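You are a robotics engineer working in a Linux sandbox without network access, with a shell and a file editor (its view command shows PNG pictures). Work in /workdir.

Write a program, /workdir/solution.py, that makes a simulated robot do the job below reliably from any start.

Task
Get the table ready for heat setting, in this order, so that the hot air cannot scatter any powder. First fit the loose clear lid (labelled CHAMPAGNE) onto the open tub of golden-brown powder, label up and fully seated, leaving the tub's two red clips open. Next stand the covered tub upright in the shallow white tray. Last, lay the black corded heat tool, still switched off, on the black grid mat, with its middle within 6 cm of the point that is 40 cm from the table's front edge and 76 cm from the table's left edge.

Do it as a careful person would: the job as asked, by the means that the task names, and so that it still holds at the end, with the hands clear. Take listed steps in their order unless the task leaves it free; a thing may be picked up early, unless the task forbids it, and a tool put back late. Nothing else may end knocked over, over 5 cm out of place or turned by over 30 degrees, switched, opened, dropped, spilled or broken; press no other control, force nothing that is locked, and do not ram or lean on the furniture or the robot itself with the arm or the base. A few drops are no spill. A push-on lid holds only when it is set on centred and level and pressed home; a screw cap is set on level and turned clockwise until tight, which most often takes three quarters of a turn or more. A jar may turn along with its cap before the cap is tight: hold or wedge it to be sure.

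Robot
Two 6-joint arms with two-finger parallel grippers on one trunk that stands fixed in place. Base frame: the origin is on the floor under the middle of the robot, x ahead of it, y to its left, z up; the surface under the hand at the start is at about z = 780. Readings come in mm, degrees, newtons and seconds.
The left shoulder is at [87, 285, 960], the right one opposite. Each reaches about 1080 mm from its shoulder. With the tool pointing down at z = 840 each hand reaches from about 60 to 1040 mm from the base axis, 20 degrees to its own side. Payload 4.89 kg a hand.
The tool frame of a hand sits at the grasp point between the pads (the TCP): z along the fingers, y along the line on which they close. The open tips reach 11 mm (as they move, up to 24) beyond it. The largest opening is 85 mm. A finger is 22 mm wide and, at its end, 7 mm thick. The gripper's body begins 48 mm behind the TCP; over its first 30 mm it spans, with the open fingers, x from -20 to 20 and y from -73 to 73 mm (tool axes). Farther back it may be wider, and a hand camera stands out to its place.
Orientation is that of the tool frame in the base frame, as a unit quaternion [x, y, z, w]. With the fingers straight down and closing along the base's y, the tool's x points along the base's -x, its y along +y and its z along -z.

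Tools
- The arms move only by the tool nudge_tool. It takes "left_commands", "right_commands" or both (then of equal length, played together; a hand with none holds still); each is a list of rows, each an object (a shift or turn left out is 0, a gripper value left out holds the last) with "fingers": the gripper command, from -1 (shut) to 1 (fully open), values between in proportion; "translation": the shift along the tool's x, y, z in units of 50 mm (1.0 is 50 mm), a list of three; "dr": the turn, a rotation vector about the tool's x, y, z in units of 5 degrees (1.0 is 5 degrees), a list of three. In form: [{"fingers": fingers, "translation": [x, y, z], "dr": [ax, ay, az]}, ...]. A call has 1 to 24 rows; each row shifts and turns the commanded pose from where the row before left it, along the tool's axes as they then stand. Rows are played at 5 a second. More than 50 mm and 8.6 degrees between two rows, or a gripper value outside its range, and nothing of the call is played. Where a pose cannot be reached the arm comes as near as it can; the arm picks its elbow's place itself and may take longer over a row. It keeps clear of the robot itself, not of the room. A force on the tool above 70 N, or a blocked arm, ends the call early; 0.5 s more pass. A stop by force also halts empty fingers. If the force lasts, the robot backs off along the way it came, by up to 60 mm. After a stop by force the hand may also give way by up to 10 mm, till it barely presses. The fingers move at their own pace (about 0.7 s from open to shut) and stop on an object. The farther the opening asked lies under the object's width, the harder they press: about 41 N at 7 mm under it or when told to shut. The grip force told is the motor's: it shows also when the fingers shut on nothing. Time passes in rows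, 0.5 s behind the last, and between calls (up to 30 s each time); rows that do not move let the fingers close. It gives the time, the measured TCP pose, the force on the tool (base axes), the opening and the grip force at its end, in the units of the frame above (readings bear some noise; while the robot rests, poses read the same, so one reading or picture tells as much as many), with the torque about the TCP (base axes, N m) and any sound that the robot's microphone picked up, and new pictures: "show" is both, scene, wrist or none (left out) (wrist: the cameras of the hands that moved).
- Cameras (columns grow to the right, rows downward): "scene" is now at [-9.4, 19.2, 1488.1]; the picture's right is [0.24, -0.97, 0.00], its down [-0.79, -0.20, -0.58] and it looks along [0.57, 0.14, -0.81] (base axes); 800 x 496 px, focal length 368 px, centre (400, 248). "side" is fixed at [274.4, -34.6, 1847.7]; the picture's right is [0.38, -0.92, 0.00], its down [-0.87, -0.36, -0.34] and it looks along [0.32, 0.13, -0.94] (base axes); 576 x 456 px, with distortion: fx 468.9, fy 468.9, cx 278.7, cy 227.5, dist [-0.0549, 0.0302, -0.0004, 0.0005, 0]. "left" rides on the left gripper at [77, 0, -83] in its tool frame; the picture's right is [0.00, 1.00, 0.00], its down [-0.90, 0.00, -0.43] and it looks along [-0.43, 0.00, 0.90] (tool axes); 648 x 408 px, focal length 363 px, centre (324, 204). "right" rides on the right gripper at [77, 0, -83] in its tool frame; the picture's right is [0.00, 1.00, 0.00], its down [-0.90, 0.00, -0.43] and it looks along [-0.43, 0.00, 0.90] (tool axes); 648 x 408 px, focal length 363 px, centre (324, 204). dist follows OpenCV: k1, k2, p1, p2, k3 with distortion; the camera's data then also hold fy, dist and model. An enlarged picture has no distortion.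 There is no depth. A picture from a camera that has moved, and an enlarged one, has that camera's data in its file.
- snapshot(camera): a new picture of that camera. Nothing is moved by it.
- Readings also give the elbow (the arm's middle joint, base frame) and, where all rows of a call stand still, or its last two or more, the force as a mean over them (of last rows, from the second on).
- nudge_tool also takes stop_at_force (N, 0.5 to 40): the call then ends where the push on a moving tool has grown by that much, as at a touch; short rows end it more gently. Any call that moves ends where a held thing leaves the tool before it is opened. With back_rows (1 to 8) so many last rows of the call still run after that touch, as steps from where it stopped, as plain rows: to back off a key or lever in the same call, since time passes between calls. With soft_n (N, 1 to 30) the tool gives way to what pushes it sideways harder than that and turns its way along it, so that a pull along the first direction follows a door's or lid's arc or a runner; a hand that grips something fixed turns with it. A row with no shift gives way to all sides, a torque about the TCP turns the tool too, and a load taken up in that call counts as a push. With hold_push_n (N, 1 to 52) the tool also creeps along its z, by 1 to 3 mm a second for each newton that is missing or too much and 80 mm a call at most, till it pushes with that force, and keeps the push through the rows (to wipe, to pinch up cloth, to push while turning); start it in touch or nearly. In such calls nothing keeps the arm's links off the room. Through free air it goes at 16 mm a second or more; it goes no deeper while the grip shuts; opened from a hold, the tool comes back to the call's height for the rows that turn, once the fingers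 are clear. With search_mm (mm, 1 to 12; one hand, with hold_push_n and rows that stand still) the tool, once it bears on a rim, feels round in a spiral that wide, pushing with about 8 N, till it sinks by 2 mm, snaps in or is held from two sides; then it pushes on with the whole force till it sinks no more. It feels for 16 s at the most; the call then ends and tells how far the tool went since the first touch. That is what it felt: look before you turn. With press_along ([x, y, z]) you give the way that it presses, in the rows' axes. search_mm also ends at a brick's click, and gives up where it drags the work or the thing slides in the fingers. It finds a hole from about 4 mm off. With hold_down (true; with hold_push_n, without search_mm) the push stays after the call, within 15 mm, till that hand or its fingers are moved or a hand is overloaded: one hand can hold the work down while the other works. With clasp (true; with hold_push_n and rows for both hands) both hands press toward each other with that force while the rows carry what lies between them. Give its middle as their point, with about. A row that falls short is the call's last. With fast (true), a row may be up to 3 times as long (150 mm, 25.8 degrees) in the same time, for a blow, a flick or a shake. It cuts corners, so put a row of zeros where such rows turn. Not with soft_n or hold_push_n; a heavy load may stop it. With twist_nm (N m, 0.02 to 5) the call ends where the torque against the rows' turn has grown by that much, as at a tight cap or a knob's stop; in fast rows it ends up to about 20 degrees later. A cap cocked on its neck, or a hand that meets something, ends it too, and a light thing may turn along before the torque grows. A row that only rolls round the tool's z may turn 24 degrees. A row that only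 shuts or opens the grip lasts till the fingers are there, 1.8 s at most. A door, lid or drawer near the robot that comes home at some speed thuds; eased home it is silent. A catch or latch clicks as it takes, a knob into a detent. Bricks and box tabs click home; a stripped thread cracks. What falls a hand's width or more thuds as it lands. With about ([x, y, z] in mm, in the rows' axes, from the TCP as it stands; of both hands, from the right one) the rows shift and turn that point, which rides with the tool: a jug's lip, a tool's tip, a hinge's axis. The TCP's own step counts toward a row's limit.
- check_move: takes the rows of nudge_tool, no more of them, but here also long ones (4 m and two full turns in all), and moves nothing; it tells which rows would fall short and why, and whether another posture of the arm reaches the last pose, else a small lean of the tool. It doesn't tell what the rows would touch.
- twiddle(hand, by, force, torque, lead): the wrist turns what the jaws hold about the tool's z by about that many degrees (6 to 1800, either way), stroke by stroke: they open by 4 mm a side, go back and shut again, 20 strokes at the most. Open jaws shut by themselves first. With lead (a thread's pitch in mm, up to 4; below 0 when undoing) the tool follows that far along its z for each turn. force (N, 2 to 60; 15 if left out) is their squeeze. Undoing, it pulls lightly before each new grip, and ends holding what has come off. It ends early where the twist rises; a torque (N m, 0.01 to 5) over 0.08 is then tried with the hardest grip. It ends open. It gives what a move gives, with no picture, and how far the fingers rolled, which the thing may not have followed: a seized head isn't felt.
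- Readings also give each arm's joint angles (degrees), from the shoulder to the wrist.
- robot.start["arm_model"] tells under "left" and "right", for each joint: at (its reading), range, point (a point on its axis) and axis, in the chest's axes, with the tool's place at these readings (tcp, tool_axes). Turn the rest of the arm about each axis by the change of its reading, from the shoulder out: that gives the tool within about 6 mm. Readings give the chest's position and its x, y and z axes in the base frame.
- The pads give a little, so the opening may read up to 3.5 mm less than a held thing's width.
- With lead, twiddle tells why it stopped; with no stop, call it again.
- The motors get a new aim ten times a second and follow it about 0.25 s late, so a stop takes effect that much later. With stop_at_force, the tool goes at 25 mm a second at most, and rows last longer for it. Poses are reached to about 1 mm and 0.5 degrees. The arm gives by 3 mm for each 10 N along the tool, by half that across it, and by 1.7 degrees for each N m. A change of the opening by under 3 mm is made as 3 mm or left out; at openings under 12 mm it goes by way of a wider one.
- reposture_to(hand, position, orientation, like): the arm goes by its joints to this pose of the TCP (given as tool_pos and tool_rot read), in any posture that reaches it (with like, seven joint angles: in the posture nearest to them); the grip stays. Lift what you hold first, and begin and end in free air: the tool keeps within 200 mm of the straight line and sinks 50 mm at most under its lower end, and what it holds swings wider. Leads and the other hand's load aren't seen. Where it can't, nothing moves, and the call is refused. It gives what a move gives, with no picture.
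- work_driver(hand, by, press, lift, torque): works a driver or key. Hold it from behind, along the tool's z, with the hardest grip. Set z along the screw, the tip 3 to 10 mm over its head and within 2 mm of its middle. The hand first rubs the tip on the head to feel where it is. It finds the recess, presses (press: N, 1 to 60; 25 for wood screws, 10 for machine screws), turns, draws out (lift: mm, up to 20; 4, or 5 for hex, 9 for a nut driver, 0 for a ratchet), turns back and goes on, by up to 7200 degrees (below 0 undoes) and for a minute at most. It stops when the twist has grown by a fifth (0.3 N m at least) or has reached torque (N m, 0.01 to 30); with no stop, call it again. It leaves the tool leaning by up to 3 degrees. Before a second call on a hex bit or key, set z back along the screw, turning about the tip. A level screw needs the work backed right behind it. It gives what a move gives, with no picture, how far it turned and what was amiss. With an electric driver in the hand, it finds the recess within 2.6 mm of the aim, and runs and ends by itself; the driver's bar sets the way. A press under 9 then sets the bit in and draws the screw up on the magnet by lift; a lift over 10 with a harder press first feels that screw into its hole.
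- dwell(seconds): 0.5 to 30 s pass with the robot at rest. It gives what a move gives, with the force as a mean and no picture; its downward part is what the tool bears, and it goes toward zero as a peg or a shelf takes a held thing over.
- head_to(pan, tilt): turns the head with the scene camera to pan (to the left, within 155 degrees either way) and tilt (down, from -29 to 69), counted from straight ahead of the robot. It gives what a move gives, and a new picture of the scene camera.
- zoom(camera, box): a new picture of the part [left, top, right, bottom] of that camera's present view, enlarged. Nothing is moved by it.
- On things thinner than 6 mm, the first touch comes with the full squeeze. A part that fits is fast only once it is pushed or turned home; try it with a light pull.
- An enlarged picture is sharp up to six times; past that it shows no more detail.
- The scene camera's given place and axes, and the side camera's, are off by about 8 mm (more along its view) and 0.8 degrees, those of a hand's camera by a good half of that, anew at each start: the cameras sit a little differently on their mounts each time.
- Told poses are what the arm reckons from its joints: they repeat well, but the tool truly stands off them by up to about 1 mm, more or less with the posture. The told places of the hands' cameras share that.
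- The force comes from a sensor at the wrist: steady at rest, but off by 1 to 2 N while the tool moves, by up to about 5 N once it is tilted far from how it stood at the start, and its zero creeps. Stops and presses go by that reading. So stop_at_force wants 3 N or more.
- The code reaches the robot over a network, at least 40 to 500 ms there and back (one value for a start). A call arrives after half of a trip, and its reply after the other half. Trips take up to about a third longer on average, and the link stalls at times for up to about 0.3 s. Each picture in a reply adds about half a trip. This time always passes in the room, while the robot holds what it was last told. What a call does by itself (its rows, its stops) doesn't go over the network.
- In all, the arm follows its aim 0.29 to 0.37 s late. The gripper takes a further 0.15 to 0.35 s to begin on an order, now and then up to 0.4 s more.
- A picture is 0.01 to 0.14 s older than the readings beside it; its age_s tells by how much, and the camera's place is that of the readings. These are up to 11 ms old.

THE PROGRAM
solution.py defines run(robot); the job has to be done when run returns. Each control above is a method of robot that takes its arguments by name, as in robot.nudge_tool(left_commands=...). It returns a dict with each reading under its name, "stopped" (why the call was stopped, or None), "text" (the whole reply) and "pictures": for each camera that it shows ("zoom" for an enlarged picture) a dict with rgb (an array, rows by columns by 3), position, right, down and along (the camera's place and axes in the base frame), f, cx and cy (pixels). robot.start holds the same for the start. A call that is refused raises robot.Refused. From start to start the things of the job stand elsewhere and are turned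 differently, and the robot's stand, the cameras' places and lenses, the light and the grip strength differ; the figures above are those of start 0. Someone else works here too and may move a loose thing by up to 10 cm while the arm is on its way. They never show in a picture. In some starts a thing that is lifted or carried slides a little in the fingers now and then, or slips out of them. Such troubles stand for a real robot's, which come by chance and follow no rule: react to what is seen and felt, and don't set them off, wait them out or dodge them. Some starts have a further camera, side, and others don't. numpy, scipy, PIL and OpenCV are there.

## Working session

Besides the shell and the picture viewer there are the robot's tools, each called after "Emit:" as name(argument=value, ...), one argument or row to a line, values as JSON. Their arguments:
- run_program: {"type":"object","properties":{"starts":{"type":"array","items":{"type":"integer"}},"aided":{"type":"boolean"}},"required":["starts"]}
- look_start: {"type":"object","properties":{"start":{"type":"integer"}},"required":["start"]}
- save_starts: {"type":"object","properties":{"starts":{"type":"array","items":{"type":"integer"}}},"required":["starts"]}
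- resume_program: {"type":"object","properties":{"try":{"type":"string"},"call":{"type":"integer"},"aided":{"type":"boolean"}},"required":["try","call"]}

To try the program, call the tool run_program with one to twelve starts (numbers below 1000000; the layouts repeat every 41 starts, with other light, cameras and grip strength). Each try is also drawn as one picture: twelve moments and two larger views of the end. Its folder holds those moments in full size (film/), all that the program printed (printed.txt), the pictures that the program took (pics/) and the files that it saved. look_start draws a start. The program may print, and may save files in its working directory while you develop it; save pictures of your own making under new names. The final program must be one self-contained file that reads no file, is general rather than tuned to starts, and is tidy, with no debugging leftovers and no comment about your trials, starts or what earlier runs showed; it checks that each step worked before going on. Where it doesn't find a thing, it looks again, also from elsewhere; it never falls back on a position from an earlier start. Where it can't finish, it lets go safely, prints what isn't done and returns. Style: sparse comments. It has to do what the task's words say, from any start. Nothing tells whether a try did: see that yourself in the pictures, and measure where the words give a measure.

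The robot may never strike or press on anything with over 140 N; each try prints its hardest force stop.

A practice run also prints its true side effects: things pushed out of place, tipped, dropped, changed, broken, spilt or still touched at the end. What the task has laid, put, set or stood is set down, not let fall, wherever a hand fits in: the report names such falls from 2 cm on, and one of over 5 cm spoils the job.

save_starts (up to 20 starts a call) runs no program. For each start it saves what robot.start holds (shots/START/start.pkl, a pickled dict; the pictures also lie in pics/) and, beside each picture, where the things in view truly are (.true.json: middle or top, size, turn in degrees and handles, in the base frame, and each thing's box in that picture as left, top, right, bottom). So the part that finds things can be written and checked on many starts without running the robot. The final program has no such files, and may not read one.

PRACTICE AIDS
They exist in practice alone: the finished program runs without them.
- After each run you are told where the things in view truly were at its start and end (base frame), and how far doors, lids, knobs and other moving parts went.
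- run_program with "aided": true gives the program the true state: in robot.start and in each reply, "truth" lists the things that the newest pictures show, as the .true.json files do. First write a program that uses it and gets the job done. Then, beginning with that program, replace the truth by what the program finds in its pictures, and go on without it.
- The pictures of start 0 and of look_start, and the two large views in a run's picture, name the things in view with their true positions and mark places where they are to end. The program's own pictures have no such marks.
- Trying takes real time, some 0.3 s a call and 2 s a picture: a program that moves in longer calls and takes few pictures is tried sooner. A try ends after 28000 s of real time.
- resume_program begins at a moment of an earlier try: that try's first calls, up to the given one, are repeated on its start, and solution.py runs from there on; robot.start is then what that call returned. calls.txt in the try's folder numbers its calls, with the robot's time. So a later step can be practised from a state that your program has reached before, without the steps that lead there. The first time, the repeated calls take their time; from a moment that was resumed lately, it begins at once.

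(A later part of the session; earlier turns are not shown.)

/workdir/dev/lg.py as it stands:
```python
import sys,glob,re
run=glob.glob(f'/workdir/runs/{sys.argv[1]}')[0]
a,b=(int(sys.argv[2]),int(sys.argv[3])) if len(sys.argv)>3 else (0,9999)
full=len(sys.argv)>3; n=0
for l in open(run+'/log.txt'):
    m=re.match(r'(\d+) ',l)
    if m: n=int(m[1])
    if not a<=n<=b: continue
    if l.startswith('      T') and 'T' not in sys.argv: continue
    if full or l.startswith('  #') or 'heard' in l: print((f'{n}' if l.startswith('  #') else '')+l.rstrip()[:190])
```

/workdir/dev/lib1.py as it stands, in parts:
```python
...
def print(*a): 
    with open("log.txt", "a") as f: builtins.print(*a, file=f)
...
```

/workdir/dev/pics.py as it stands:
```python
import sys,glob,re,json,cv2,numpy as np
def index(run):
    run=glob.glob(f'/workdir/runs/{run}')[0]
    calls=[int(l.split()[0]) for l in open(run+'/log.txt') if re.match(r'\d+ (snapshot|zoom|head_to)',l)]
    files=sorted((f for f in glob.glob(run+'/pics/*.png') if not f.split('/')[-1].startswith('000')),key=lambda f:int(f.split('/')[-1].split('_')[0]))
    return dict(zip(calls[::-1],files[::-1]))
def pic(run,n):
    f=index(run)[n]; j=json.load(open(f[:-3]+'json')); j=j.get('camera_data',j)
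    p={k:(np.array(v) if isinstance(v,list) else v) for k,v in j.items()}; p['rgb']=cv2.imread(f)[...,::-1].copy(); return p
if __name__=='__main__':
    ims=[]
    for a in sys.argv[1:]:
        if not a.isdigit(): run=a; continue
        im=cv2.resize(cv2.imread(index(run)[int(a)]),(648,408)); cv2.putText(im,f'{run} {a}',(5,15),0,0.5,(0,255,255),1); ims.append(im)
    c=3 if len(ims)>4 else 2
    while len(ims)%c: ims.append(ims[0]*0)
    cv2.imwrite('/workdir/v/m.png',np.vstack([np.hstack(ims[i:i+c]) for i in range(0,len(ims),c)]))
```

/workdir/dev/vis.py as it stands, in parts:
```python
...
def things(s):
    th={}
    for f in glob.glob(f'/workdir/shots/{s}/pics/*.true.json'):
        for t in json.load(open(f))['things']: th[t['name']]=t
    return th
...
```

Emit:
run_program(
  starts=[1,24,7,12,22,29],
  aided=true,
)

```text
start 1: the program ran to its end; ended at 301 s after 135 calls; force stops 0; side effects: harm booked: smeared (sentiment card, law emboss: 0.0 to 0.371); sentiment card was pushed out of place; picture: runs/013_start1/film.png
truly, at the start (base frame, mm): champagne powder tub middle [1064.0, 140.0, 807.0], turned -50.0 degrees; powder catch tray middle [486.0, 410.0, 791.0], turned 167.0 degrees; heat tool middle [796.0, -352.0, 805.0], turned -97.0 degrees; glass mat top [790.0, 245.0, 786.0], turned -90.0 degrees; powder spoon middle [700.0, -185.0, 787.0], turned 82.0 degrees; heat tool switch middle [795.0, -355.0, 835.0], slid to 0.0 (shut 0.0, open 8.0); fine brush middle [685.0, -360.0, 785.0], turned -88.0 degrees; champagne tub lid middle [570.0, 0.0, 786.0], turned -65.0 degrees; clear ink lid middle [895.0, -185.0, 793.0], turned -86.0 degrees; clear ink pad middle [895.0, -185.0, 787.0], turned -86.0 degrees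; long acrylic block middle [885.0, -290.0, 789.0], turned -87.0 degrees; big dandelion stamp middle [779.0, 419.0, 788.0], turned -90.0 degrees; birthday stamp middle [885.0, -290.0, 781.0], turned 93.0 degrees; second dandelion stamp middle [780.0, 438.0, 788.0], turned -90.0 degrees; love stamp middle [768.0, 477.0, 788.0], turned -90.0 degrees; clear stamp sheet middle [808.0, 467.0, 786.0], turned -66.0 degrees
truly, at the end (base frame, mm): champagne powder tub middle [487.0, 412.0, 805.0], turned -102.0 degrees; powder catch tray middle [486.0, 410.0, 791.0], turned 167.0 degrees; heat tool middle [786.0, 239.0, 811.0], turned -75.0 degrees; glass mat top [790.0, 245.0, 786.0], turned -90.0 degrees; kraft gift tag middle [710.0, 815.0, 780.0], its own corners [[685.0, 841.0, 780.0], [690.0, 771.0, 780.0], [736.0, 775.0, 780.0], [731.0, 844.0, 780.0]], 100% lying open; left clip middle [498.0, 461.0, 820.0], turned to 62.0 degrees (shut 0.0, open 95.0); blank cream card middle [715.0, 700.0, 780.0], its own corners [[685.0, 747.0, 780.0], [679.0, 657.0, 780.0], [745.0, 653.0, 780.0], [751.0, 742.0, 780.0]], 100% lying open
truly, parts that move: heat tool switch slides from 0 (shut) to 8 (open) mm: 0 at the start, 0 to 0 on the way, 0 at the end; left clip turns from 0 (shut) to 95 (open) degrees: 62 at the start, 62 to 62 on the way, 62 at the end; right clip turns from 0 (shut) to 95 (open) degrees: 96 at the start, 96 to 96 on the way, 96 at the end; buttons tub left clip turns from 0 (shut) to 95 (open) degrees: -0 at the start, -0 to -0 on the way, -0 at the end; spare tub left clip turns from 0 (shut) to 95 (open) degrees: -0 at the start, -0 to -0 on the way, -0 at the end; buttons tub right clip turns from 0 (shut) to 95 (open) degrees: -0 at the start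, -0 to -0 on the way, -0 at the end; spare tub right clip turns from 0 (shut) to 95 (open) degrees: -0 at the start, -0 to -0 on the way, -0 at the end; stamp cleaner spray trigger turns from 0 (shut) to 20 (open) degrees: -0 at the start, -0 to -0 on the way, -0 at the end
Done.

start 24: the program ran to its end; ended at 247 s after 123 calls; force stops 0; side effects: none; picture: runs/013_start24/film.png
truly, at the start (base frame, mm): champagne powder tub middle [699.0, 293.0, 807.0], turned -25.0 degrees; powder catch tray middle [371.0, 358.0, 791.0], turned 117.0 degrees; heat tool middle [742.0, -564.0, 805.0], turned -10.0 degrees; glass mat top [690.0, 195.0, 786.0], turned -90.0 degrees; left clip middle [653.0, 314.0, 822.0], turned to 62.0 degrees (shut 0.0, open 95.0); right clip middle [747.0, 271.0, 816.0], turned to 96.0 degrees (shut 0.0, open 95.0); powder spoon middle [600.0, -235.0, 787.0], turned 82.0 degrees; big dandelion stamp middle [679.0, 369.0, 788.0], turned -90.0 degrees; second dandelion stamp middle [680.0, 388.0, 788.0], turned -90.0 degrees; thank you stamp middle [650.0, 419.0, 788.0], turned -90.0 degrees; champagne tub lid middle [470.0, -50.0, 786.0], turned -65.0 degrees; love stamp middle [668.0, 427.0, 788.0], turned -90.0 degrees; clear stamp sheet middle [708.0, 417.0, 786.0], turned -66.0 degrees; hello stamp middle [689.0, 441.0, 788.0], turned -90.0 degrees; flower mug sticker middle [792.0, 318.0, 788.0], turned -90.0 degrees; wish stamp middle [726.0, 451.0, 788.0], turned -90.0 degrees
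truly, at the end (base frame, mm): champagne powder tub middle [371.0, 358.0, 805.0], turned -154.0 degrees; powder catch tray middle [371.0, 358.0, 791.0], turned 117.0 degrees; heat tool middle [700.0, 200.0, 811.0], turned -75.0 degrees; glass mat top [690.0, 195.0, 786.0], turned -90.0 degrees; kraft gift tag middle [610.0, 765.0, 780.0], its own corners [[585.0, 791.0, 780.0], [590.0, 721.0, 780.0], [636.0, 725.0, 780.0], [631.0, 794.0, 780.0]], 100% lying open; fine brush middle [585.0, -410.0, 785.0], turned -88.0 degrees; white gift tag middle [610.0, 875.0, 780.0], its own corners [[590.0, 905.0, 780.0], [584.0, 835.0, 780.0], [629.0, 831.0, 780.0], [636.0, 901.0, 780.0]], 100% lying open; blank cream card middle [615.0, 650.0, 780.0], its own corners [[585.0, 697.0, 780.0], [579.0, 607.0, 780.0], [645.0, 603.0, 780.0], [651.0, 692.0, 780.0]], 100% lying open; thanks wood stamp middle [705.0, 760.0, 793.0], turned -84.0 degrees; handmade wood stamp middle [710.0, 850.0, 793.0], turned -98.0 degrees; coral ink lid middle [720.0, 650.0, 793.0], turned -94.0 degrees
truly, parts that move: left clip turns from 0 (shut) to 95 (open) degrees: 62 at the start, 62 to 64.3 on the way, 64.3 at the end; right clip turns from 0 (shut) to 95 (open) degrees: 96 at the start, 96 to 96 on the way, 96 at the end; heat tool switch slides from 0 (shut) to 8 (open) mm: 0 at the start, 0 to 0 on the way, 0 at the end; stamp cleaner spray trigger turns from 0 (shut) to 20 (open) degrees: -0 at the start, -0 to -0 on the way, -0 at the end; spare tub left clip turns from 0 (shut) to 95 (open) degrees: -0 at the start, -0 to -0 on the way, -0 at the end; buttons tub left clip turns from 0 (shut) to 95 (open) degrees: -0 at the start, -0 to -0 on the way, -0 at the end
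Done.

start 7: the program ran to its end; ended at 280 s after 140 calls; force stops 0; side effects: none; picture: runs/013_start7/film.png
truly, at the start (base frame, mm): champagne powder tub middle [937.0, 183.0, 807.0], turned 72.0 degrees; powder catch tray middle [377.0, 203.0, 791.0], turned -63.0 degrees; heat tool middle [779.0, -522.0, 805.0], turned -127.0 degrees; glass mat top [690.0, 195.0, 786.0], turned -90.0 degrees; powder spoon middle [600.0, -235.0, 787.0], turned 82.0 degrees; clear ink lid middle [795.0, -235.0, 793.0], turned -86.0 degrees; fine brush middle [585.0, -410.0, 785.0], turned -88.0 degrees; clear ink pad middle [795.0, -235.0, 787.0], turned -86.0 degrees; long acrylic block middle [785.0, -340.0, 789.0], turned -87.0 degrees; big dandelion stamp middle [679.0, 369.0, 788.0], turned -90.0 degrees; birthday stamp middle [785.0, -340.0, 781.0], turned 93.0 degrees; thank you stamp middle [650.0, 419.0, 788.0], turned -90.0 degrees; second dandelion stamp middle [680.0, 388.0, 788.0], turned -90.0 degrees; love stamp middle [668.0, 427.0, 788.0], turned -90.0 degrees; clear stamp sheet middle [708.0, 417.0, 786.0], turned -66.0 degrees; champagne tub lid middle [470.0, -50.0, 786.0], turned -65.0 degrees
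truly, at the end (base frame, mm): champagne powder tub middle [378.0, 203.0, 805.0], turned 27.0 degrees; powder catch tray middle [377.0, 203.0, 791.0], turned -63.0 degrees; heat tool middle [685.0, 190.0, 811.0], turned -76.0 degrees; glass mat top [690.0, 195.0, 786.0], turned -90.0 degrees; kraft gift tag middle [610.0, 765.0, 780.0], its own corners [[585.0, 791.0, 780.0], [590.0, 721.0, 780.0], [636.0, 725.0, 780.0], [631.0, 794.0, 780.0]], 100% lying open; fine brush middle [585.0, -410.0, 785.0], turned -88.0 degrees; white gift tag middle [610.0, 875.0, 780.0], its own corners [[590.0, 905.0, 780.0], [584.0, 835.0, 780.0], [629.0, 831.0, 780.0], [636.0, 901.0, 780.0]], 100% lying open; blank cream card middle [615.0, 650.0, 780.0], its own corners [[585.0, 697.0, 780.0], [579.0, 607.0, 780.0], [645.0, 603.0, 780.0], [651.0, 692.0, 780.0]], 100% lying open; thanks wood stamp middle [705.0, 760.0, 793.0], turned -84.0 degrees; handmade wood stamp middle [710.0, 850.0, 793.0], turned -98.0 degrees; coral ink lid middle [720.0, 650.0, 793.0], turned -94.0 degrees
truly, parts that move: heat tool switch slides from 0 (shut) to 8 (open) mm: 0 at the start, 0 to 0 on the way, 0 at the end; left clip turns from 0 (shut) to 95 (open) degrees: 62 at the start, 62 to 65.6 on the way, 65.6 at the end; right clip turns from 0 (shut) to 95 (open) degrees: 96 at the start, 96 to 96 on the way, 96 at the end; buttons tub left clip turns from 0 (shut) to 95 (open) degrees: -0 at the start, -0 to -0 on the way, -0 at the end; stamp cleaner spray trigger turns from 0 (shut) to 20 (open) degrees: -0 at the start, -0 to -0 on the way, -0 at the end; spare tub left clip turns from 0 (shut) to 95 (open) degrees: -0 at the start, -0 to -0 on the way, -0 at the end
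Done.

start 12: the program ran to its end; ended at 189 s after 106 calls; force stops 0; side effects: none; picture: runs/013_start12/film.png
truly, at the start (base frame, mm): champagne powder tub middle [623.0, 140.0, 807.0], turned -138.0 degrees; powder catch tray middle [416.0, 443.0, 791.0], turned -139.0 degrees; heat tool middle [456.0, -170.0, 805.0], turned 81.0 degrees; glass mat top [690.0, 295.0, 786.0], turned -90.0 degrees; thank you stamp middle [650.0, 519.0, 788.0], turned -90.0 degrees; big dandelion stamp middle [679.0, 469.0, 788.0], turned -90.0 degrees; right clip middle [584.0, 105.0, 816.0], turned to 96.0 degrees (shut 0.0, open 95.0); second dandelion stamp middle [680.0, 488.0, 788.0], turned -90.0 degrees; love stamp middle [668.0, 527.0, 788.0], turned -90.0 degrees; heat tool switch middle [457.0, -167.0, 835.0], slid to 0.0 (shut 0.0, open 8.0); powder spoon middle [600.0, -135.0, 787.0], turned 82.0 degrees; champagne tub lid middle [470.0, 50.0, 786.0], turned -65.0 degrees; clear stamp sheet middle [708.0, 517.0, 786.0], turned -66.0 degrees; left clip middle [661.0, 174.0, 822.0], turned to 62.0 degrees (shut 0.0, open 95.0); blank black card middle [615.0, 635.0, 780.0], its own corners [[580.0, 674.0, 780.0], [584.0, 592.0, 780.0], [650.0, 596.0, 780.0], [646.0, 678.0, 780.0]], 100% lying open; flower mug sticker middle [792.0, 418.0, 788.0], turned -90.0 degrees
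truly, at the end (base frame, mm): champagne powder tub middle [414.0, 444.0, 805.0], turned -49.0 degrees; powder catch tray middle [416.0, 443.0, 791.0], turned -139.0 degrees; heat tool middle [700.0, 293.0, 811.0], turned -72.0 degrees; glass mat top [690.0, 295.0, 786.0], turned -90.0 degrees; blank cream card middle [615.0, 750.0, 780.0], its own corners [[585.0, 797.0, 780.0], [579.0, 707.0, 780.0], [645.0, 703.0, 780.0], [651.0, 792.0, 780.0]], 100% lying open; kraft gift tag middle [610.0, 865.0, 780.0], its own corners [[585.0, 891.0, 780.0], [590.0, 821.0, 780.0], [636.0, 825.0, 780.0], [631.0, 894.0, 780.0]], 100% lying open; blank black card middle [615.0, 635.0, 780.0], its own corners [[580.0, 674.0, 780.0], [584.0, 592.0, 780.0], [650.0, 596.0, 780.0], [646.0, 678.0, 780.0]], 100% lying open; left clip middle [381.0, 482.0, 820.0], turned to 64.5 degrees (shut 0.0, open 95.0); white gift tag middle [610.0, 975.0, 780.0], its own corners [[590.0, 1005.0, 780.0], [584.0, 935.0, 780.0], [629.0, 931.0, 780.0], [636.0, 1001.0, 780.0]], 100% lying open; thanks wood stamp middle [705.0, 860.0, 793.0], turned -84.0 degrees; coral ink lid middle [720.0, 750.0, 793.0], turned -94.0 degrees; coral ink pad middle [720.0, 750.0, 787.0], turned -94.0 degrees; fine brush middle [585.0, -310.0, 785.0], turned -88.0 degrees; champagne tub lid middle [414.0, 444.0, 823.0], turned -49.0 degrees
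truly, parts that move: right clip turns from 0 (shut) to 95 (open) degrees: 96 at the start, 96 to 96 on the way, 96 at the end; heat tool switch slides from 0 (shut) to 8 (open) mm: 0 at the start, 0 to 0 on the way, 0 at the end; left clip turns from 0 (shut) to 95 (open) degrees: 62 at the start, 62 to 64.5 on the way, 64.5 at the end; buttons tub left clip turns from 0 (shut) to 95 (open) degrees: -0 at the start, -0 to -0 on the way, -0 at the end
Done.

start 22: the program ran to its end; ended at 394 s after 173 calls; force stops 0; side effects: none; picture: runs/013_start22/film.png
truly, at the start (base frame, mm): champagne powder tub middle [927.0, -117.0, 807.0], turned 77.0 degrees; powder catch tray middle [548.0, 169.0, 791.0], turned -8.0 degrees; heat tool middle [775.0, -351.0, 805.0], turned -82.0 degrees; glass mat top [790.0, 195.0, 786.0], turned -90.0 degrees; heat tool switch middle [775.0, -354.0, 835.0], slid to 0.0 (shut 0.0, open 8.0); powder spoon middle [700.0, -235.0, 787.0], turned 82.0 degrees; fine brush middle [685.0, -410.0, 785.0], turned -88.0 degrees; champagne tub lid middle [570.0, -50.0, 786.0], turned -65.0 degrees; thank you stamp middle [750.0, 419.0, 788.0], turned -90.0 degrees; second dandelion stamp middle [780.0, 388.0, 788.0], turned -90.0 degrees; love stamp middle [768.0, 427.0, 788.0], turned -90.0 degrees; long acrylic block middle [885.0, -340.0, 789.0], turned -87.0 degrees; birthday stamp middle [885.0, -340.0, 781.0], turned 93.0 degrees; clear ink lid middle [895.0, -235.0, 793.0], turned -86.0 degrees; clear stamp sheet middle [808.0, 417.0, 786.0], turned -66.0 degrees; clear ink pad middle [895.0, -235.0, 787.0], turned -86.0 degrees
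truly, at the end (base frame, mm): champagne powder tub middle [547.0, 168.0, 805.0], turned 82.0 degrees; powder catch tray middle [548.0, 169.0, 791.0], turned -8.0 degrees; heat tool middle [787.0, 199.0, 811.0], turned -75.0 degrees; glass mat top [790.0, 195.0, 786.0], turned -90.0 degrees; fine brush middle [685.0, -410.0, 785.0], turned -88.0 degrees; kraft gift tag middle [710.0, 765.0, 780.0], its own corners [[685.0, 791.0, 780.0], [690.0, 721.0, 780.0], [736.0, 725.0, 780.0], [731.0, 794.0, 780.0]], 100% lying open; white gift tag middle [710.0, 875.0, 780.0], its own corners [[690.0, 905.0, 780.0], [684.0, 835.0, 780.0], [729.0, 831.0, 780.0], [736.0, 901.0, 780.0]], 100% lying open
truly, parts that move: heat tool switch slides from 0 (shut) to 8 (open) mm: 0 at the start, 0 to 0 on the way, 0 at the end; left clip turns from 0 (shut) to 95 (open) degrees: 62 at the start, 62 to 66.3 on the way, 66.3 at the end; right clip turns from 0 (shut) to 95 (open) degrees: 96 at the start, 96 to 96 on the way, 96 at the end; spare tub left clip turns from 0 (shut) to 95 (open) degrees: -0 at the start, -0 to -0 on the way, -0 at the end; stamp cleaner spray trigger turns from 0 (shut) to 20 (open) degrees: -0 at the start, -0 to -0 on the way, -0 at the end; buttons tub left clip turns from 0 (shut) to 95 (open) degrees: -0 at the start, -0 to -0 on the way, -0 at the end
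SETBACK lay_tool the heat tool slipped out of the hand
Done.

start 29: the program ran to its end; ended at 443 s after 263 calls; force stops 0; side effects: none; picture: runs/013_start29/film.png
truly, at the start (base frame, mm): champagne powder tub middle [1054.0, 267.0, 807.0], turned -37.0 degrees; powder catch tray middle [537.0, 463.0, 791.0], turned -16.0 degrees; heat tool middle [533.0, -345.0, 805.0], turned 179.0 degrees; glass mat top [790.0, 245.0, 786.0], turned -90.0 degrees; champagne tub lid middle [570.0, 0.0, 786.0], turned -65.0 degrees; thank you stamp middle [750.0, 469.0, 788.0], turned -90.0 degrees; love stamp middle [768.0, 477.0, 788.0], turned -90.0 degrees; big dandelion stamp middle [779.0, 419.0, 788.0], turned -90.0 degrees; second dandelion stamp middle [780.0, 438.0, 788.0], turned -90.0 degrees; hello stamp middle [789.0, 491.0, 788.0], turned -90.0 degrees; powder spoon middle [700.0, -185.0, 787.0], turned 82.0 degrees; blank black card middle [715.0, 585.0, 780.0], its own corners [[680.0, 624.0, 780.0], [684.0, 542.0, 780.0], [750.0, 546.0, 780.0], [746.0, 628.0, 780.0]], 100% lying open; clear stamp sheet middle [808.0, 467.0, 786.0], turned -66.0 degrees; heat tool switch middle [530.0, -345.0, 835.0], slid to 0.0 (shut 0.0, open 8.0); wish stamp middle [826.0, 501.0, 788.0], turned -90.0 degrees; sage ink lid middle [820.0, 585.0, 793.0], turned -85.0 degrees
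truly, at the end (base frame, mm): champagne powder tub middle [537.0, 464.0, 805.0], turned -105.0 degrees; powder catch tray middle [537.0, 463.0, 791.0], turned -16.0 degrees; heat tool middle [533.0, -345.0, 805.0], turned 179.0 degrees; glass mat top [790.0, 245.0, 786.0], turned -90.0 degrees; heat tool switch middle [530.0, -345.0, 835.0], slid to 0.0 (shut 0.0, open 8.0); left clip middle [551.0, 513.0, 819.0], turned to 66.0 degrees (shut 0.0, open 95.0); kraft gift tag middle [710.0, 815.0, 780.0], its own corners [[685.0, 841.0, 780.0], [690.0, 771.0, 780.0], [736.0, 775.0, 780.0], [731.0, 844.0, 780.0]], 100% lying open; champagne tub lid middle [537.0, 464.0, 823.0], turned -105.0 degrees; blank cream card middle [715.0, 700.0, 780.0], its own corners [[685.0, 747.0, 780.0], [679.0, 657.0, 780.0], [745.0, 653.0, 780.0], [751.0, 742.0, 780.0]], 100% lying open
truly, parts that move: heat tool switch slides from 0 (shut) to 8 (open) mm: 0 at the start, 0 to 0 on the way, 0 at the end; left clip turns from 0 (shut) to 95 (open) degrees: 62 at the start, 62 to 66 on the way, 66 at the end; right clip turns from 0 (shut) to 95 (open) degrees: 96 at the start, 96 to 96.2 on the way, 96.2 at the end; buttons tub left clip turns from 0 (shut) to 95 (open) degrees: -0 at the start, -0 to -0 on the way, -0 at the end; thread drawer slides from 0 (shut) to 105 (open) mm: 0 at the start, 0 to 0 on the way, 0 at the end; spare tub left clip turns from 0 (shut) to 95 (open) degrees: -0 at the start, -0 to -0 on the way, -0 at the end; stamp cleaner spray trigger turns from 0 (shut) to 20 (open) degrees: -0 at the start, -0 to -0 on the way, -0 at the end
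SETBACK fit_lid the lid slipped out of the hand
SETBACK stand_tub the covered tub slipped out of the hand
SETBACK stand_tub the covered tub slipped out of the hand
SETBACK stand_tub the covered tub slipped out of the hand
Not done: standing the tub in the tray, laying the heat tool on the mat (the tray was not found).
```

```bash
cd /workdir && python3 dev/lg.py 013_start29 | sed -n 12,75p | cut -c1-140; grep -n -B3 SETBACK runs/013_start29/log.txt | cut -c1-150 | grep -v " T "; grep -B4 SETBACK runs/013_start22/log.txt | cut -c1-150
```

```text
29  # inspect tub [1055.4  268.6  820. ] ([1053.7  264.9  820. ] 52.50 0.94 0.00 0.00)
29  # pinch left [1020.4  228.7  845.4] -37.50 25
32  # still there tub ([1053.4  267.6  820. ] 50.50 0.93 0.00 0.00) ([1053.7  264.9  820. ] 52.50 0.94 0.00 0.00)
42  # inspect tub [784.5 249.2 820. ] ([786.3 246.6 820. ] 51.50 0.97 0.00 0.00)
45  # rim ([785.5 248.  827.4] 51.61 0.91 0.00 0.00)
49  # spot ([555.7   3.3 812. ] 29.00 0.96 0.00 0.00) ([568.5   1.3 793.2] 25.37 0.74 0.00 0.00)
52  # lid ([568.6   1.  791.8] 25.22 0.86 0.00 0.00)
58  # clips 0 0
60  # SETBACK fit_lid the lid slipped out of the hand
65  # spot ([573.2   3.9 812. ] 14.00 0.91 0.00 0.00) ([587.8  10.5 794. ] 20.94 0.44 0.00 0.00)
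67  # inspect tub [786.3 246.6 820. ] ([786.3 246.6 820. ] 51.50 0.97 0.00 0.00)
70  # rim ([785.6 248.1 827.7] 51.55 0.91 0.00 0.00)
74  # spot ([573.1  12.  812. ] 24.50 0.96 0.00 0.00) ([586.9  10.1 793.3] 20.72 0.77 0.00 0.00)
77  # lid ([587.3  10.  792. ] 20.70 0.86 0.00 0.00)
83  # clips 0 0
88  # hover ([786.1 248.1 827.3] 51.63 0.72 0.00 0.00)
88  # held ([784.8 249.3 890.1] 51.60 0.75 0.23 -0.46) [785.5 247.9 897.6] [51.4 -0.3  0.3]
92  # touch 0 0 [-0.9  0.3  0.8]
93 L t158.8 [786.3, 246.9, 835.9] F[-1.1, 0.4, 16.4] o78.0 g24.7 22 ['heard: snap']
93  # press [ 0.1  0.1 -2. ] True
99  # lid ([785.4 248.1 829.7] 51.67 0.86 0.00 0.00)
102  # spot ([791.9 241.8 812. ] 53.50 0.97 0.00 0.00) ([785.3 247.4 830.7] 51.71 0.87 0.00 0.00)
104  # inspect tray [926.4 398.3 795. ] ([941.9 403.3 795. ] 6.50 0.71 0.00 0.00)
106  # inspect tray [926.4 398.3 795. ] ([944.8 396.7 795. ] 6.50 0.70 0.00 0.00)
108  # inspect tray [926.4 398.3 795. ] ([944.2 408.7 795. ] 6.50 0.71 0.00 0.00)
111  # candidate tray [927.5 397.4 795. ] ([927.4 398.4 795. ] 6.50 0.69 0.00 0.00)
113  # inspect tray [927.4 398.4 795. ] ([941.9 403.3 795. ] 6.50 0.71 0.00 0.00)
114  # candidate tray [535.  460.9 795. ] ([535.5 458.7 795. ] 165.00 0.56 0.00 0.00)
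115  # candidate tray [976.5 824.9 795. ] ([1018.4  768.9  795. ] 66.00 0.46 0.00 0.00)
116  # candidate tray [1052.1 -189.1  795. ] ([1056.1 -192.1  795. ] 90.00 0.54 0.00 0.00)
118  # inspect tray [972.1 337.9 795. ] ([898.6 393.  795. ] 170.50 0.62 0.00 0.00)
120  # inspect tray [898.6 393.  795. ] ([942.4 397.7 795. ] 6.50 0.70 0.00 0.00)
122  # inspect tray [942.4 397.7 795. ] ([944.4 398.  795. ] 6.50 0.70 0.00 0.00)
124  # inspect tray [972.1 557.9 795. ] ([941.7 421.  795. ] 4.50 0.67 0.00 0.00)
126  # inspect tray [941.7 421.  795. ] ([945.2 409.3 795. ] 8.50 0.69 0.00 0.00)
128  # inspect tray [742.1 337.9 795. ] ([911.1 391.8 795. ] 36.50 0.53 0.00 0.00)
130  # inspect tray [742.1 557.9 795. ] ([756.9 698.2 795. ] 27.00 0.45 0.00 0.00)
132  # inspect tray [972.1 117.9 795. ] ([848.1 186.5 795. ] 144.50 0.33 0.00 0.00)
134  # inspect tray [742.1 117.9 795. ] ([614.1  11.1 795. ] 136.00 0.49 0.00 0.00)
136  # inspect tray [512.1 337.9 795. ] ([534.3 461.1 795. ] 170.50 0.69 0.00 0.00)
138  # inspect tray [534.3 461.1 795. ] ([536.3 464.7 795. ] 165.00 0.75 0.00 0.00)
140  # lid ([785.5 248.  829.9] 51.74 0.85 0.00 0.00)
140  # off [296.8 144.8  34.9]
145  # SETBACK stand_tub the covered tub slipped out of the hand
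150  # spot ([790.9 240.  812. ] 55.00 0.97 0.00 0.00) ([784.2 245.6 830.9] 52.46 0.87 0.00 0.00)
152  # inspect tray [536.3 464.7 795. ] ([537.  463.5 795. ] 165.00 0.79 0.00 0.00)
154  # lid ([784.3 246.5 829.8] 52.43 0.85 0.00 0.00)
154  # off [295.1 145.6  34.8]
159  # SETBACK stand_tub the covered tub slipped out of the hand
164  # spot ([785.2 243.4 812. ] 55.50 0.97 0.00 0.00) ([778.5 248.9 830.7] 54.29 0.87 0.00 0.00)
166  # inspect tray [537.  463.5 795. ] ([537.  463.5 795. ] 165.00 0.78 0.00 0.00)
168  # lid ([778.5 249.5 829.8] 54.22 0.85 0.00 0.00)
168  # off [288.6 144.1  34.8]
174  # SETBACK stand_tub the covered tub slipped out of the hand
179  # spot ([783.3 243.8 812. ] 55.50 0.97 0.00 0.00) ([776.2 249.3 830.5] 54.28 0.87 0.00 0.00)
181  # inspect tray [537.  463.5 795. ] ([537.  463.5 795. ] 165.00 0.78 0.00 0.00)
183  # lid ([776.1 249.9 830.2] 54.16 0.84 0.00 0.00)
183  # off [286.2 144.4  35.2]
191  # clips 7143 7269
194  # still there tray ([533.6 457.7 801. ] -22.00 0.65 0.00 0.00) ([537.  463.5 795. ] -15.00 0.78 -0.00 -0.00)
196  # floor [537.7 463.4 834.4]
201  # spot ([535.7 463.8 812. ] 168.00 0.97 0.00 0.00) ([535.5 464.3 830.2] 165.40 0.84 0.00 0.00)
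201  # tray around ([539.4 448.4 795. ] -3.00 0.38 0.00 0.00)
203  # inspect tray [537.  463.5 795. ] ([539.5 452.1 795. ] 173.50 0.46 0.00 0.00)
160-  # clips 0 0
161-59 L t109.5 [569.1, 1.6, 830.3] F[-0.2, -0.1, 0.0] o78.4 g24.3  
162-60 L t110.9 [631.5, 72.3, 830.4] F[-0.4, -0.2, 0.2] o68.0 g0.0  ['stopped in row 5 (left hand): the held thing left the tool; the commanded pose i
163:  # SETBACK fit_lid the lid slipped out of the hand
--
409-145 L t241.6 [786.0, 247.3, 859.7] F[-0.1, 0.4, 0.0] o68.4 g0.1  ['stopped in row 5 (left hand): the held thing left the tool; the commanded pose 
410:  # SETBACK stand_tub the covered tub slipped out of the hand
--
448-159 L t262.5 [784.0, 246.9, 857.5] F[0.2, 0.2, 0.1] o68.4 g0.0  ['stopped in row 5 (left hand): the held thing left the tool; the commanded pose i
449:  # SETBACK stand_tub the covered tub slipped out of the hand
--
488-174 L t283.6 [778.8, 249.7, 859.7] F[0.1, 0.0, 0.9] o68.4 g0.0  ['stopped in row 5 (left hand): the held thing left the tool; the commanded pose i
489:  # SETBACK stand_tub the covered tub slipped out of the hand
129 R t281.5 [788.4, -36.7, 865.4] F[0.2, -0.4, -0.1] o66.0 g0.0  
130 R t284.7 [788.1, -36.4, 814.5] F[-0.2, 0.3, 0.7] o66.0 g0.2 4.0 
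131 R t286.5 [788.1, -36.4, 814.7] F[-1.1, -0.5, 0.6] o42.5 g27.3  
132 R t288.3 [788.3, -36.3, 870.0] F[-0.6, -0.1, -0.8] o32.8 g0.0  ['stopped in row 5 (right hand): the held thing left the tool; the commanded pose i
  # SETBACK lay_tool the heat tool slipped out of the hand
```

View /workdir/runs/013_start1/film.png

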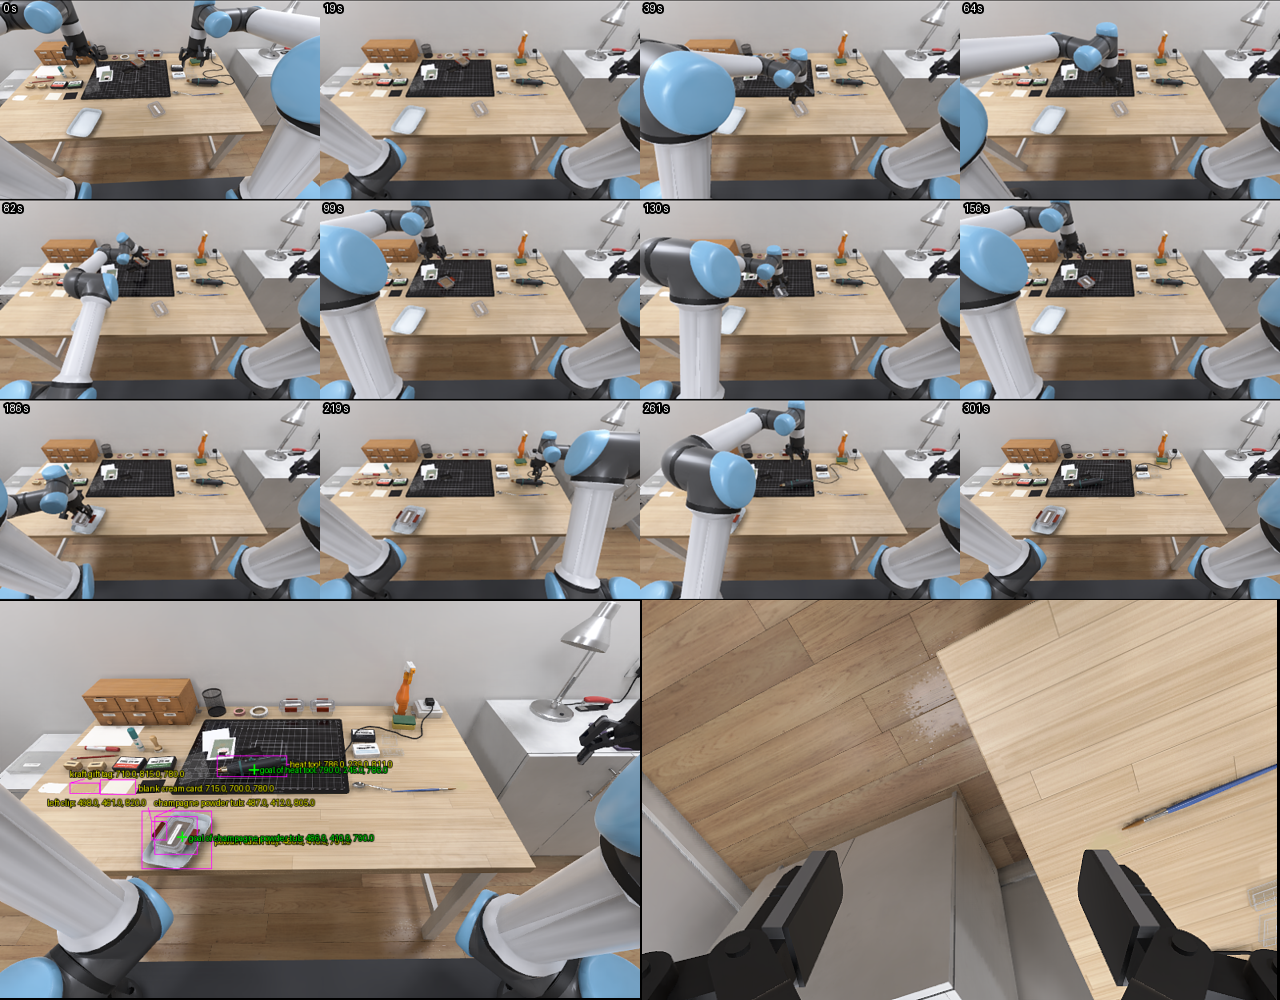

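```bash
cd /workdir && python3 dev/lg.py 013_start1 28 46 | cut -c1-170; python3 dev/lg.py 013_start1 | tail -9 | cut -c1-120;  python3 dev/pics.py 013_start1 29 32 42 013_start29 152 200 194
```

```text
28 snapshot {'camera': 'left'}
28  # inspect tub [1055.   146.7  820. ] ([1062.1  140.7  820. ] 39.50 0.93 0.00 0.00)
28  # pinch left [1020.1  114.7  845. ] -50.50 35
29 L t72.7 [924.6, 184.5, 998.8] F[0.3, 0.1, -0.4] o29.6 g0.1
30 L t75.3 [1020.0, 113.8, 884.5] F[0.8, -0.5, -1.6] o29.6 g0.0
31 snapshot {'camera': 'left'}
31  # still there tub ([1058.2  139.2  820. ] 41.00 0.85 0.00 0.00) ([1062.1  140.7  820. ] 39.50 0.93 0.00 0.00)
32 L t79.7 [1019.9, 113.9, 846.1] F[0.8, -0.6, -0.9] o29.6 g0.0 4.0
33 L t81.7 [1020.0, 113.7, 847.1] F[0.2, -0.9, 1.1] o3.2 g38.3
34 L t83.3 [1020.1, 113.9, 857.1] F[0.8, -0.5, -2.3] o2.4 g37.8
35 L t88.5 [745.4, 211.5, 858.8] F[1.1, 0.0, -1.9] o2.4 g37.1
36 L t90.9 [745.8, 210.3, 846.8] F[0.5, -1.2, 2.1] o3.2 g37.7 10
37 L t92.6 [745.7, 210.6, 845.1] F[0.5, -0.3, -0.4] o26.8 g0.1
38 L t94.0 [745.6, 210.6, 880.3] F[0.6, -0.6, -1.4] o26.8 g0.0
39 L t96.0 [745.5, 210.5, 880.0] F[0.3, -0.6, -1.0] o85.2 g0.1
40 L t99.0 [723.7, 252.5, 1035.6] F[0.8, 0.0, 0.1] o85.2 g0.1
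41 snapshot {'camera': 'left'}
41  # inspect tub [787.2 237.1 820. ] ([789.2 236.1 820. ] 40.50 0.97 0.00 0.00)
42 L t102.5 [789.3, 235.5, 879.5] F[0.3, 0.1, -0.4] o85.2 g0.1
43 L t103.7 [789.3, 236.8, 864.1] F[0.2, 0.2, 0.3] o85.2 g0.1
44 snapshot {'camera': 'left'}
44  # rim ([789.3 236.2 827.4] 40.71 0.85 0.00 0.00)
45 L t105.8 [788.9, 236.8, 879.8] F[0.3, 0.1, 0.4] o85.2 g0.0
46 L t109.0 [521.5, 40.6, 1008.2] F[-0.1, 0.4, -0.7] o85.2 g0.0
98  # off [ 1.2  1.4 32.9]
101  # inspect heat tool [ 786.5 -352.   810. ] ([ 789.4 -352.4  810. ] 263.50 0.85 0.00 0.00)
104  # still there heat tool ([ 794.5 -360.9  810. ] 265.50 0.90 0.00 0.00) ([ 789.4 -352.4  810. ] 263.50 0.85 0.00 0.0
112  # laid [786.4 -22.3 825.9]
118  # inspect heat tool [786.4 -22.3 810. ] ([776.5  14.4 810. ] 281.00 0.68 0.00 0.00)
121  # still there heat tool ([775.7  13.2 810. ] 281.00 0.96 0.00 0.00) ([776.5  14.4 810. ] 281.00 0.68 0.00 0.00)
129  # laid [795.2 204.1 821.4]
134  # inspect heat tool [795.2 204.1 810. ] ([789.3 237.7 810. ] 284.00 0.72 0.00 0.00)
135  # real time 660.49Traceback (most recent call last):
  File "/workdir/dev/pics.py", line 14, in <module>
    im=cv2.resize(cv2.imread(index(run)[int(a)]),(648,408)); cv2.putText(im,f'{run} {a}',(5,15),0,0.5,(0,255,255),1); ims.append(im)
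                             ~~~~~~~~~~^^^^^^^^
KeyError: 29
```

View /workdir/v/m.png

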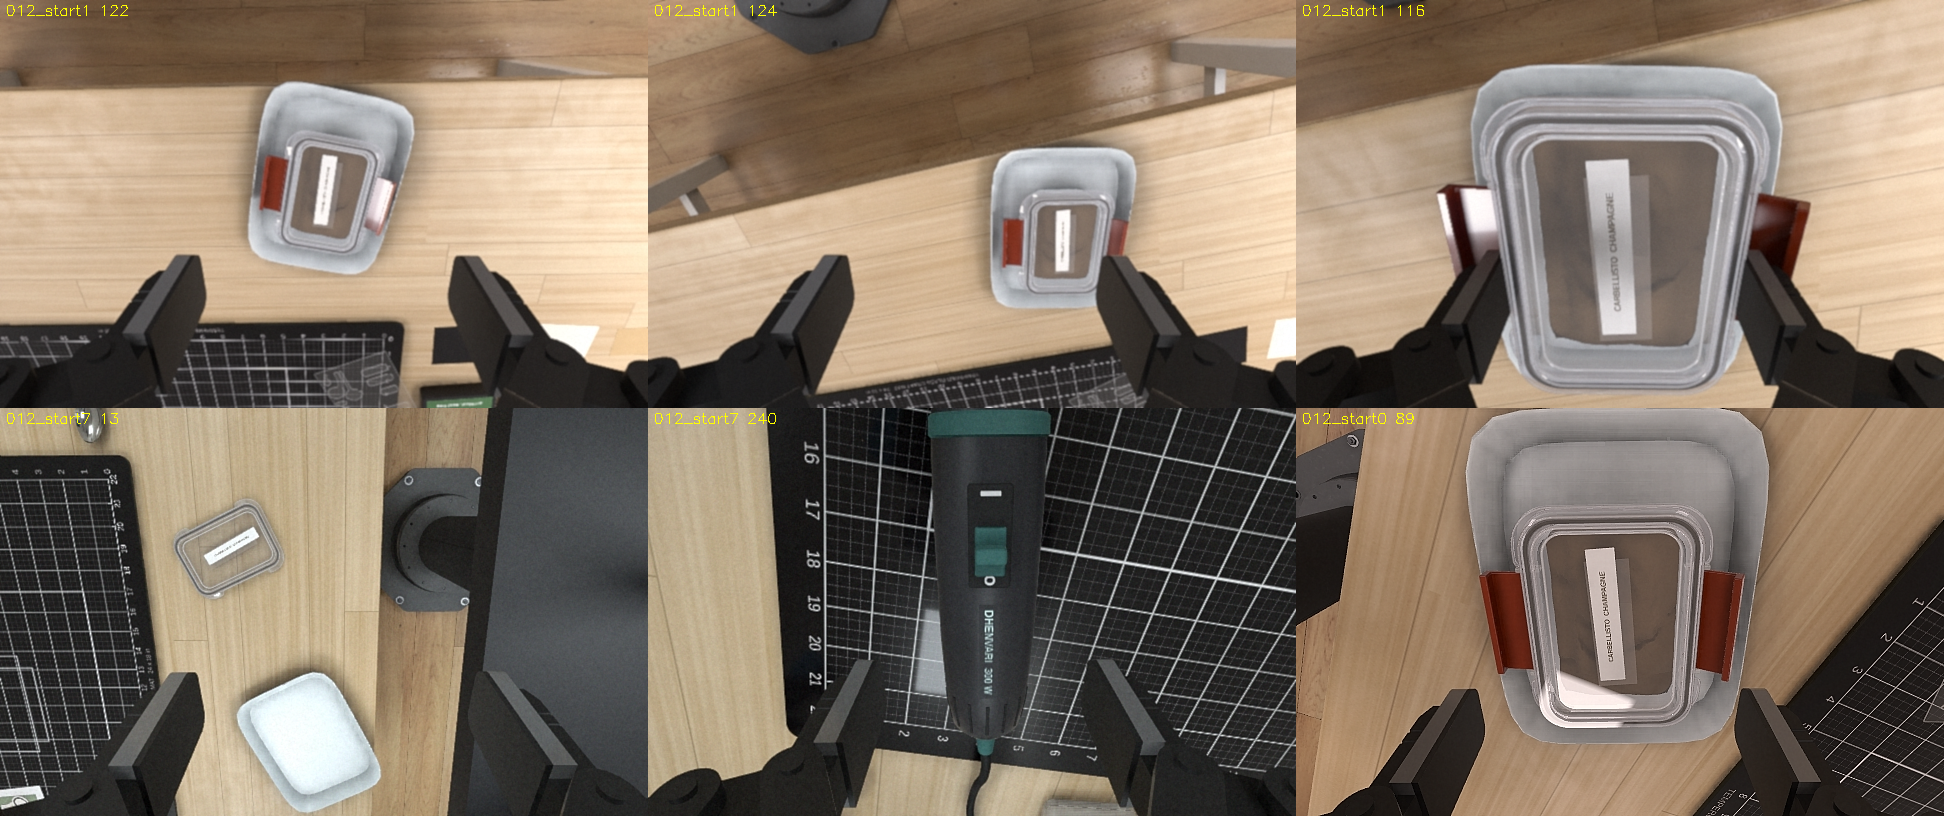

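```bash
cd /workdir && python3 dev/pics.py 013_start1 28 41 134 013_start29 152 200 194 && echo ok; grep -h -i "sentiment" shots/*/pics/*.true.json | head -0; python3 - <<'E'
import sys; sys.path[:0]=['dev']
from vis import things
import numpy as np
for s in range(41):
    t=things(s); g=np.array(t['glass mat']['top'][:2]) if 'glass mat' in t else None
    c=t.get('sentiment card'); 
    if c: print(s,g,c if s<3 else (np.array(c['centre'][:2])-g))
E
```

```text
ok
```

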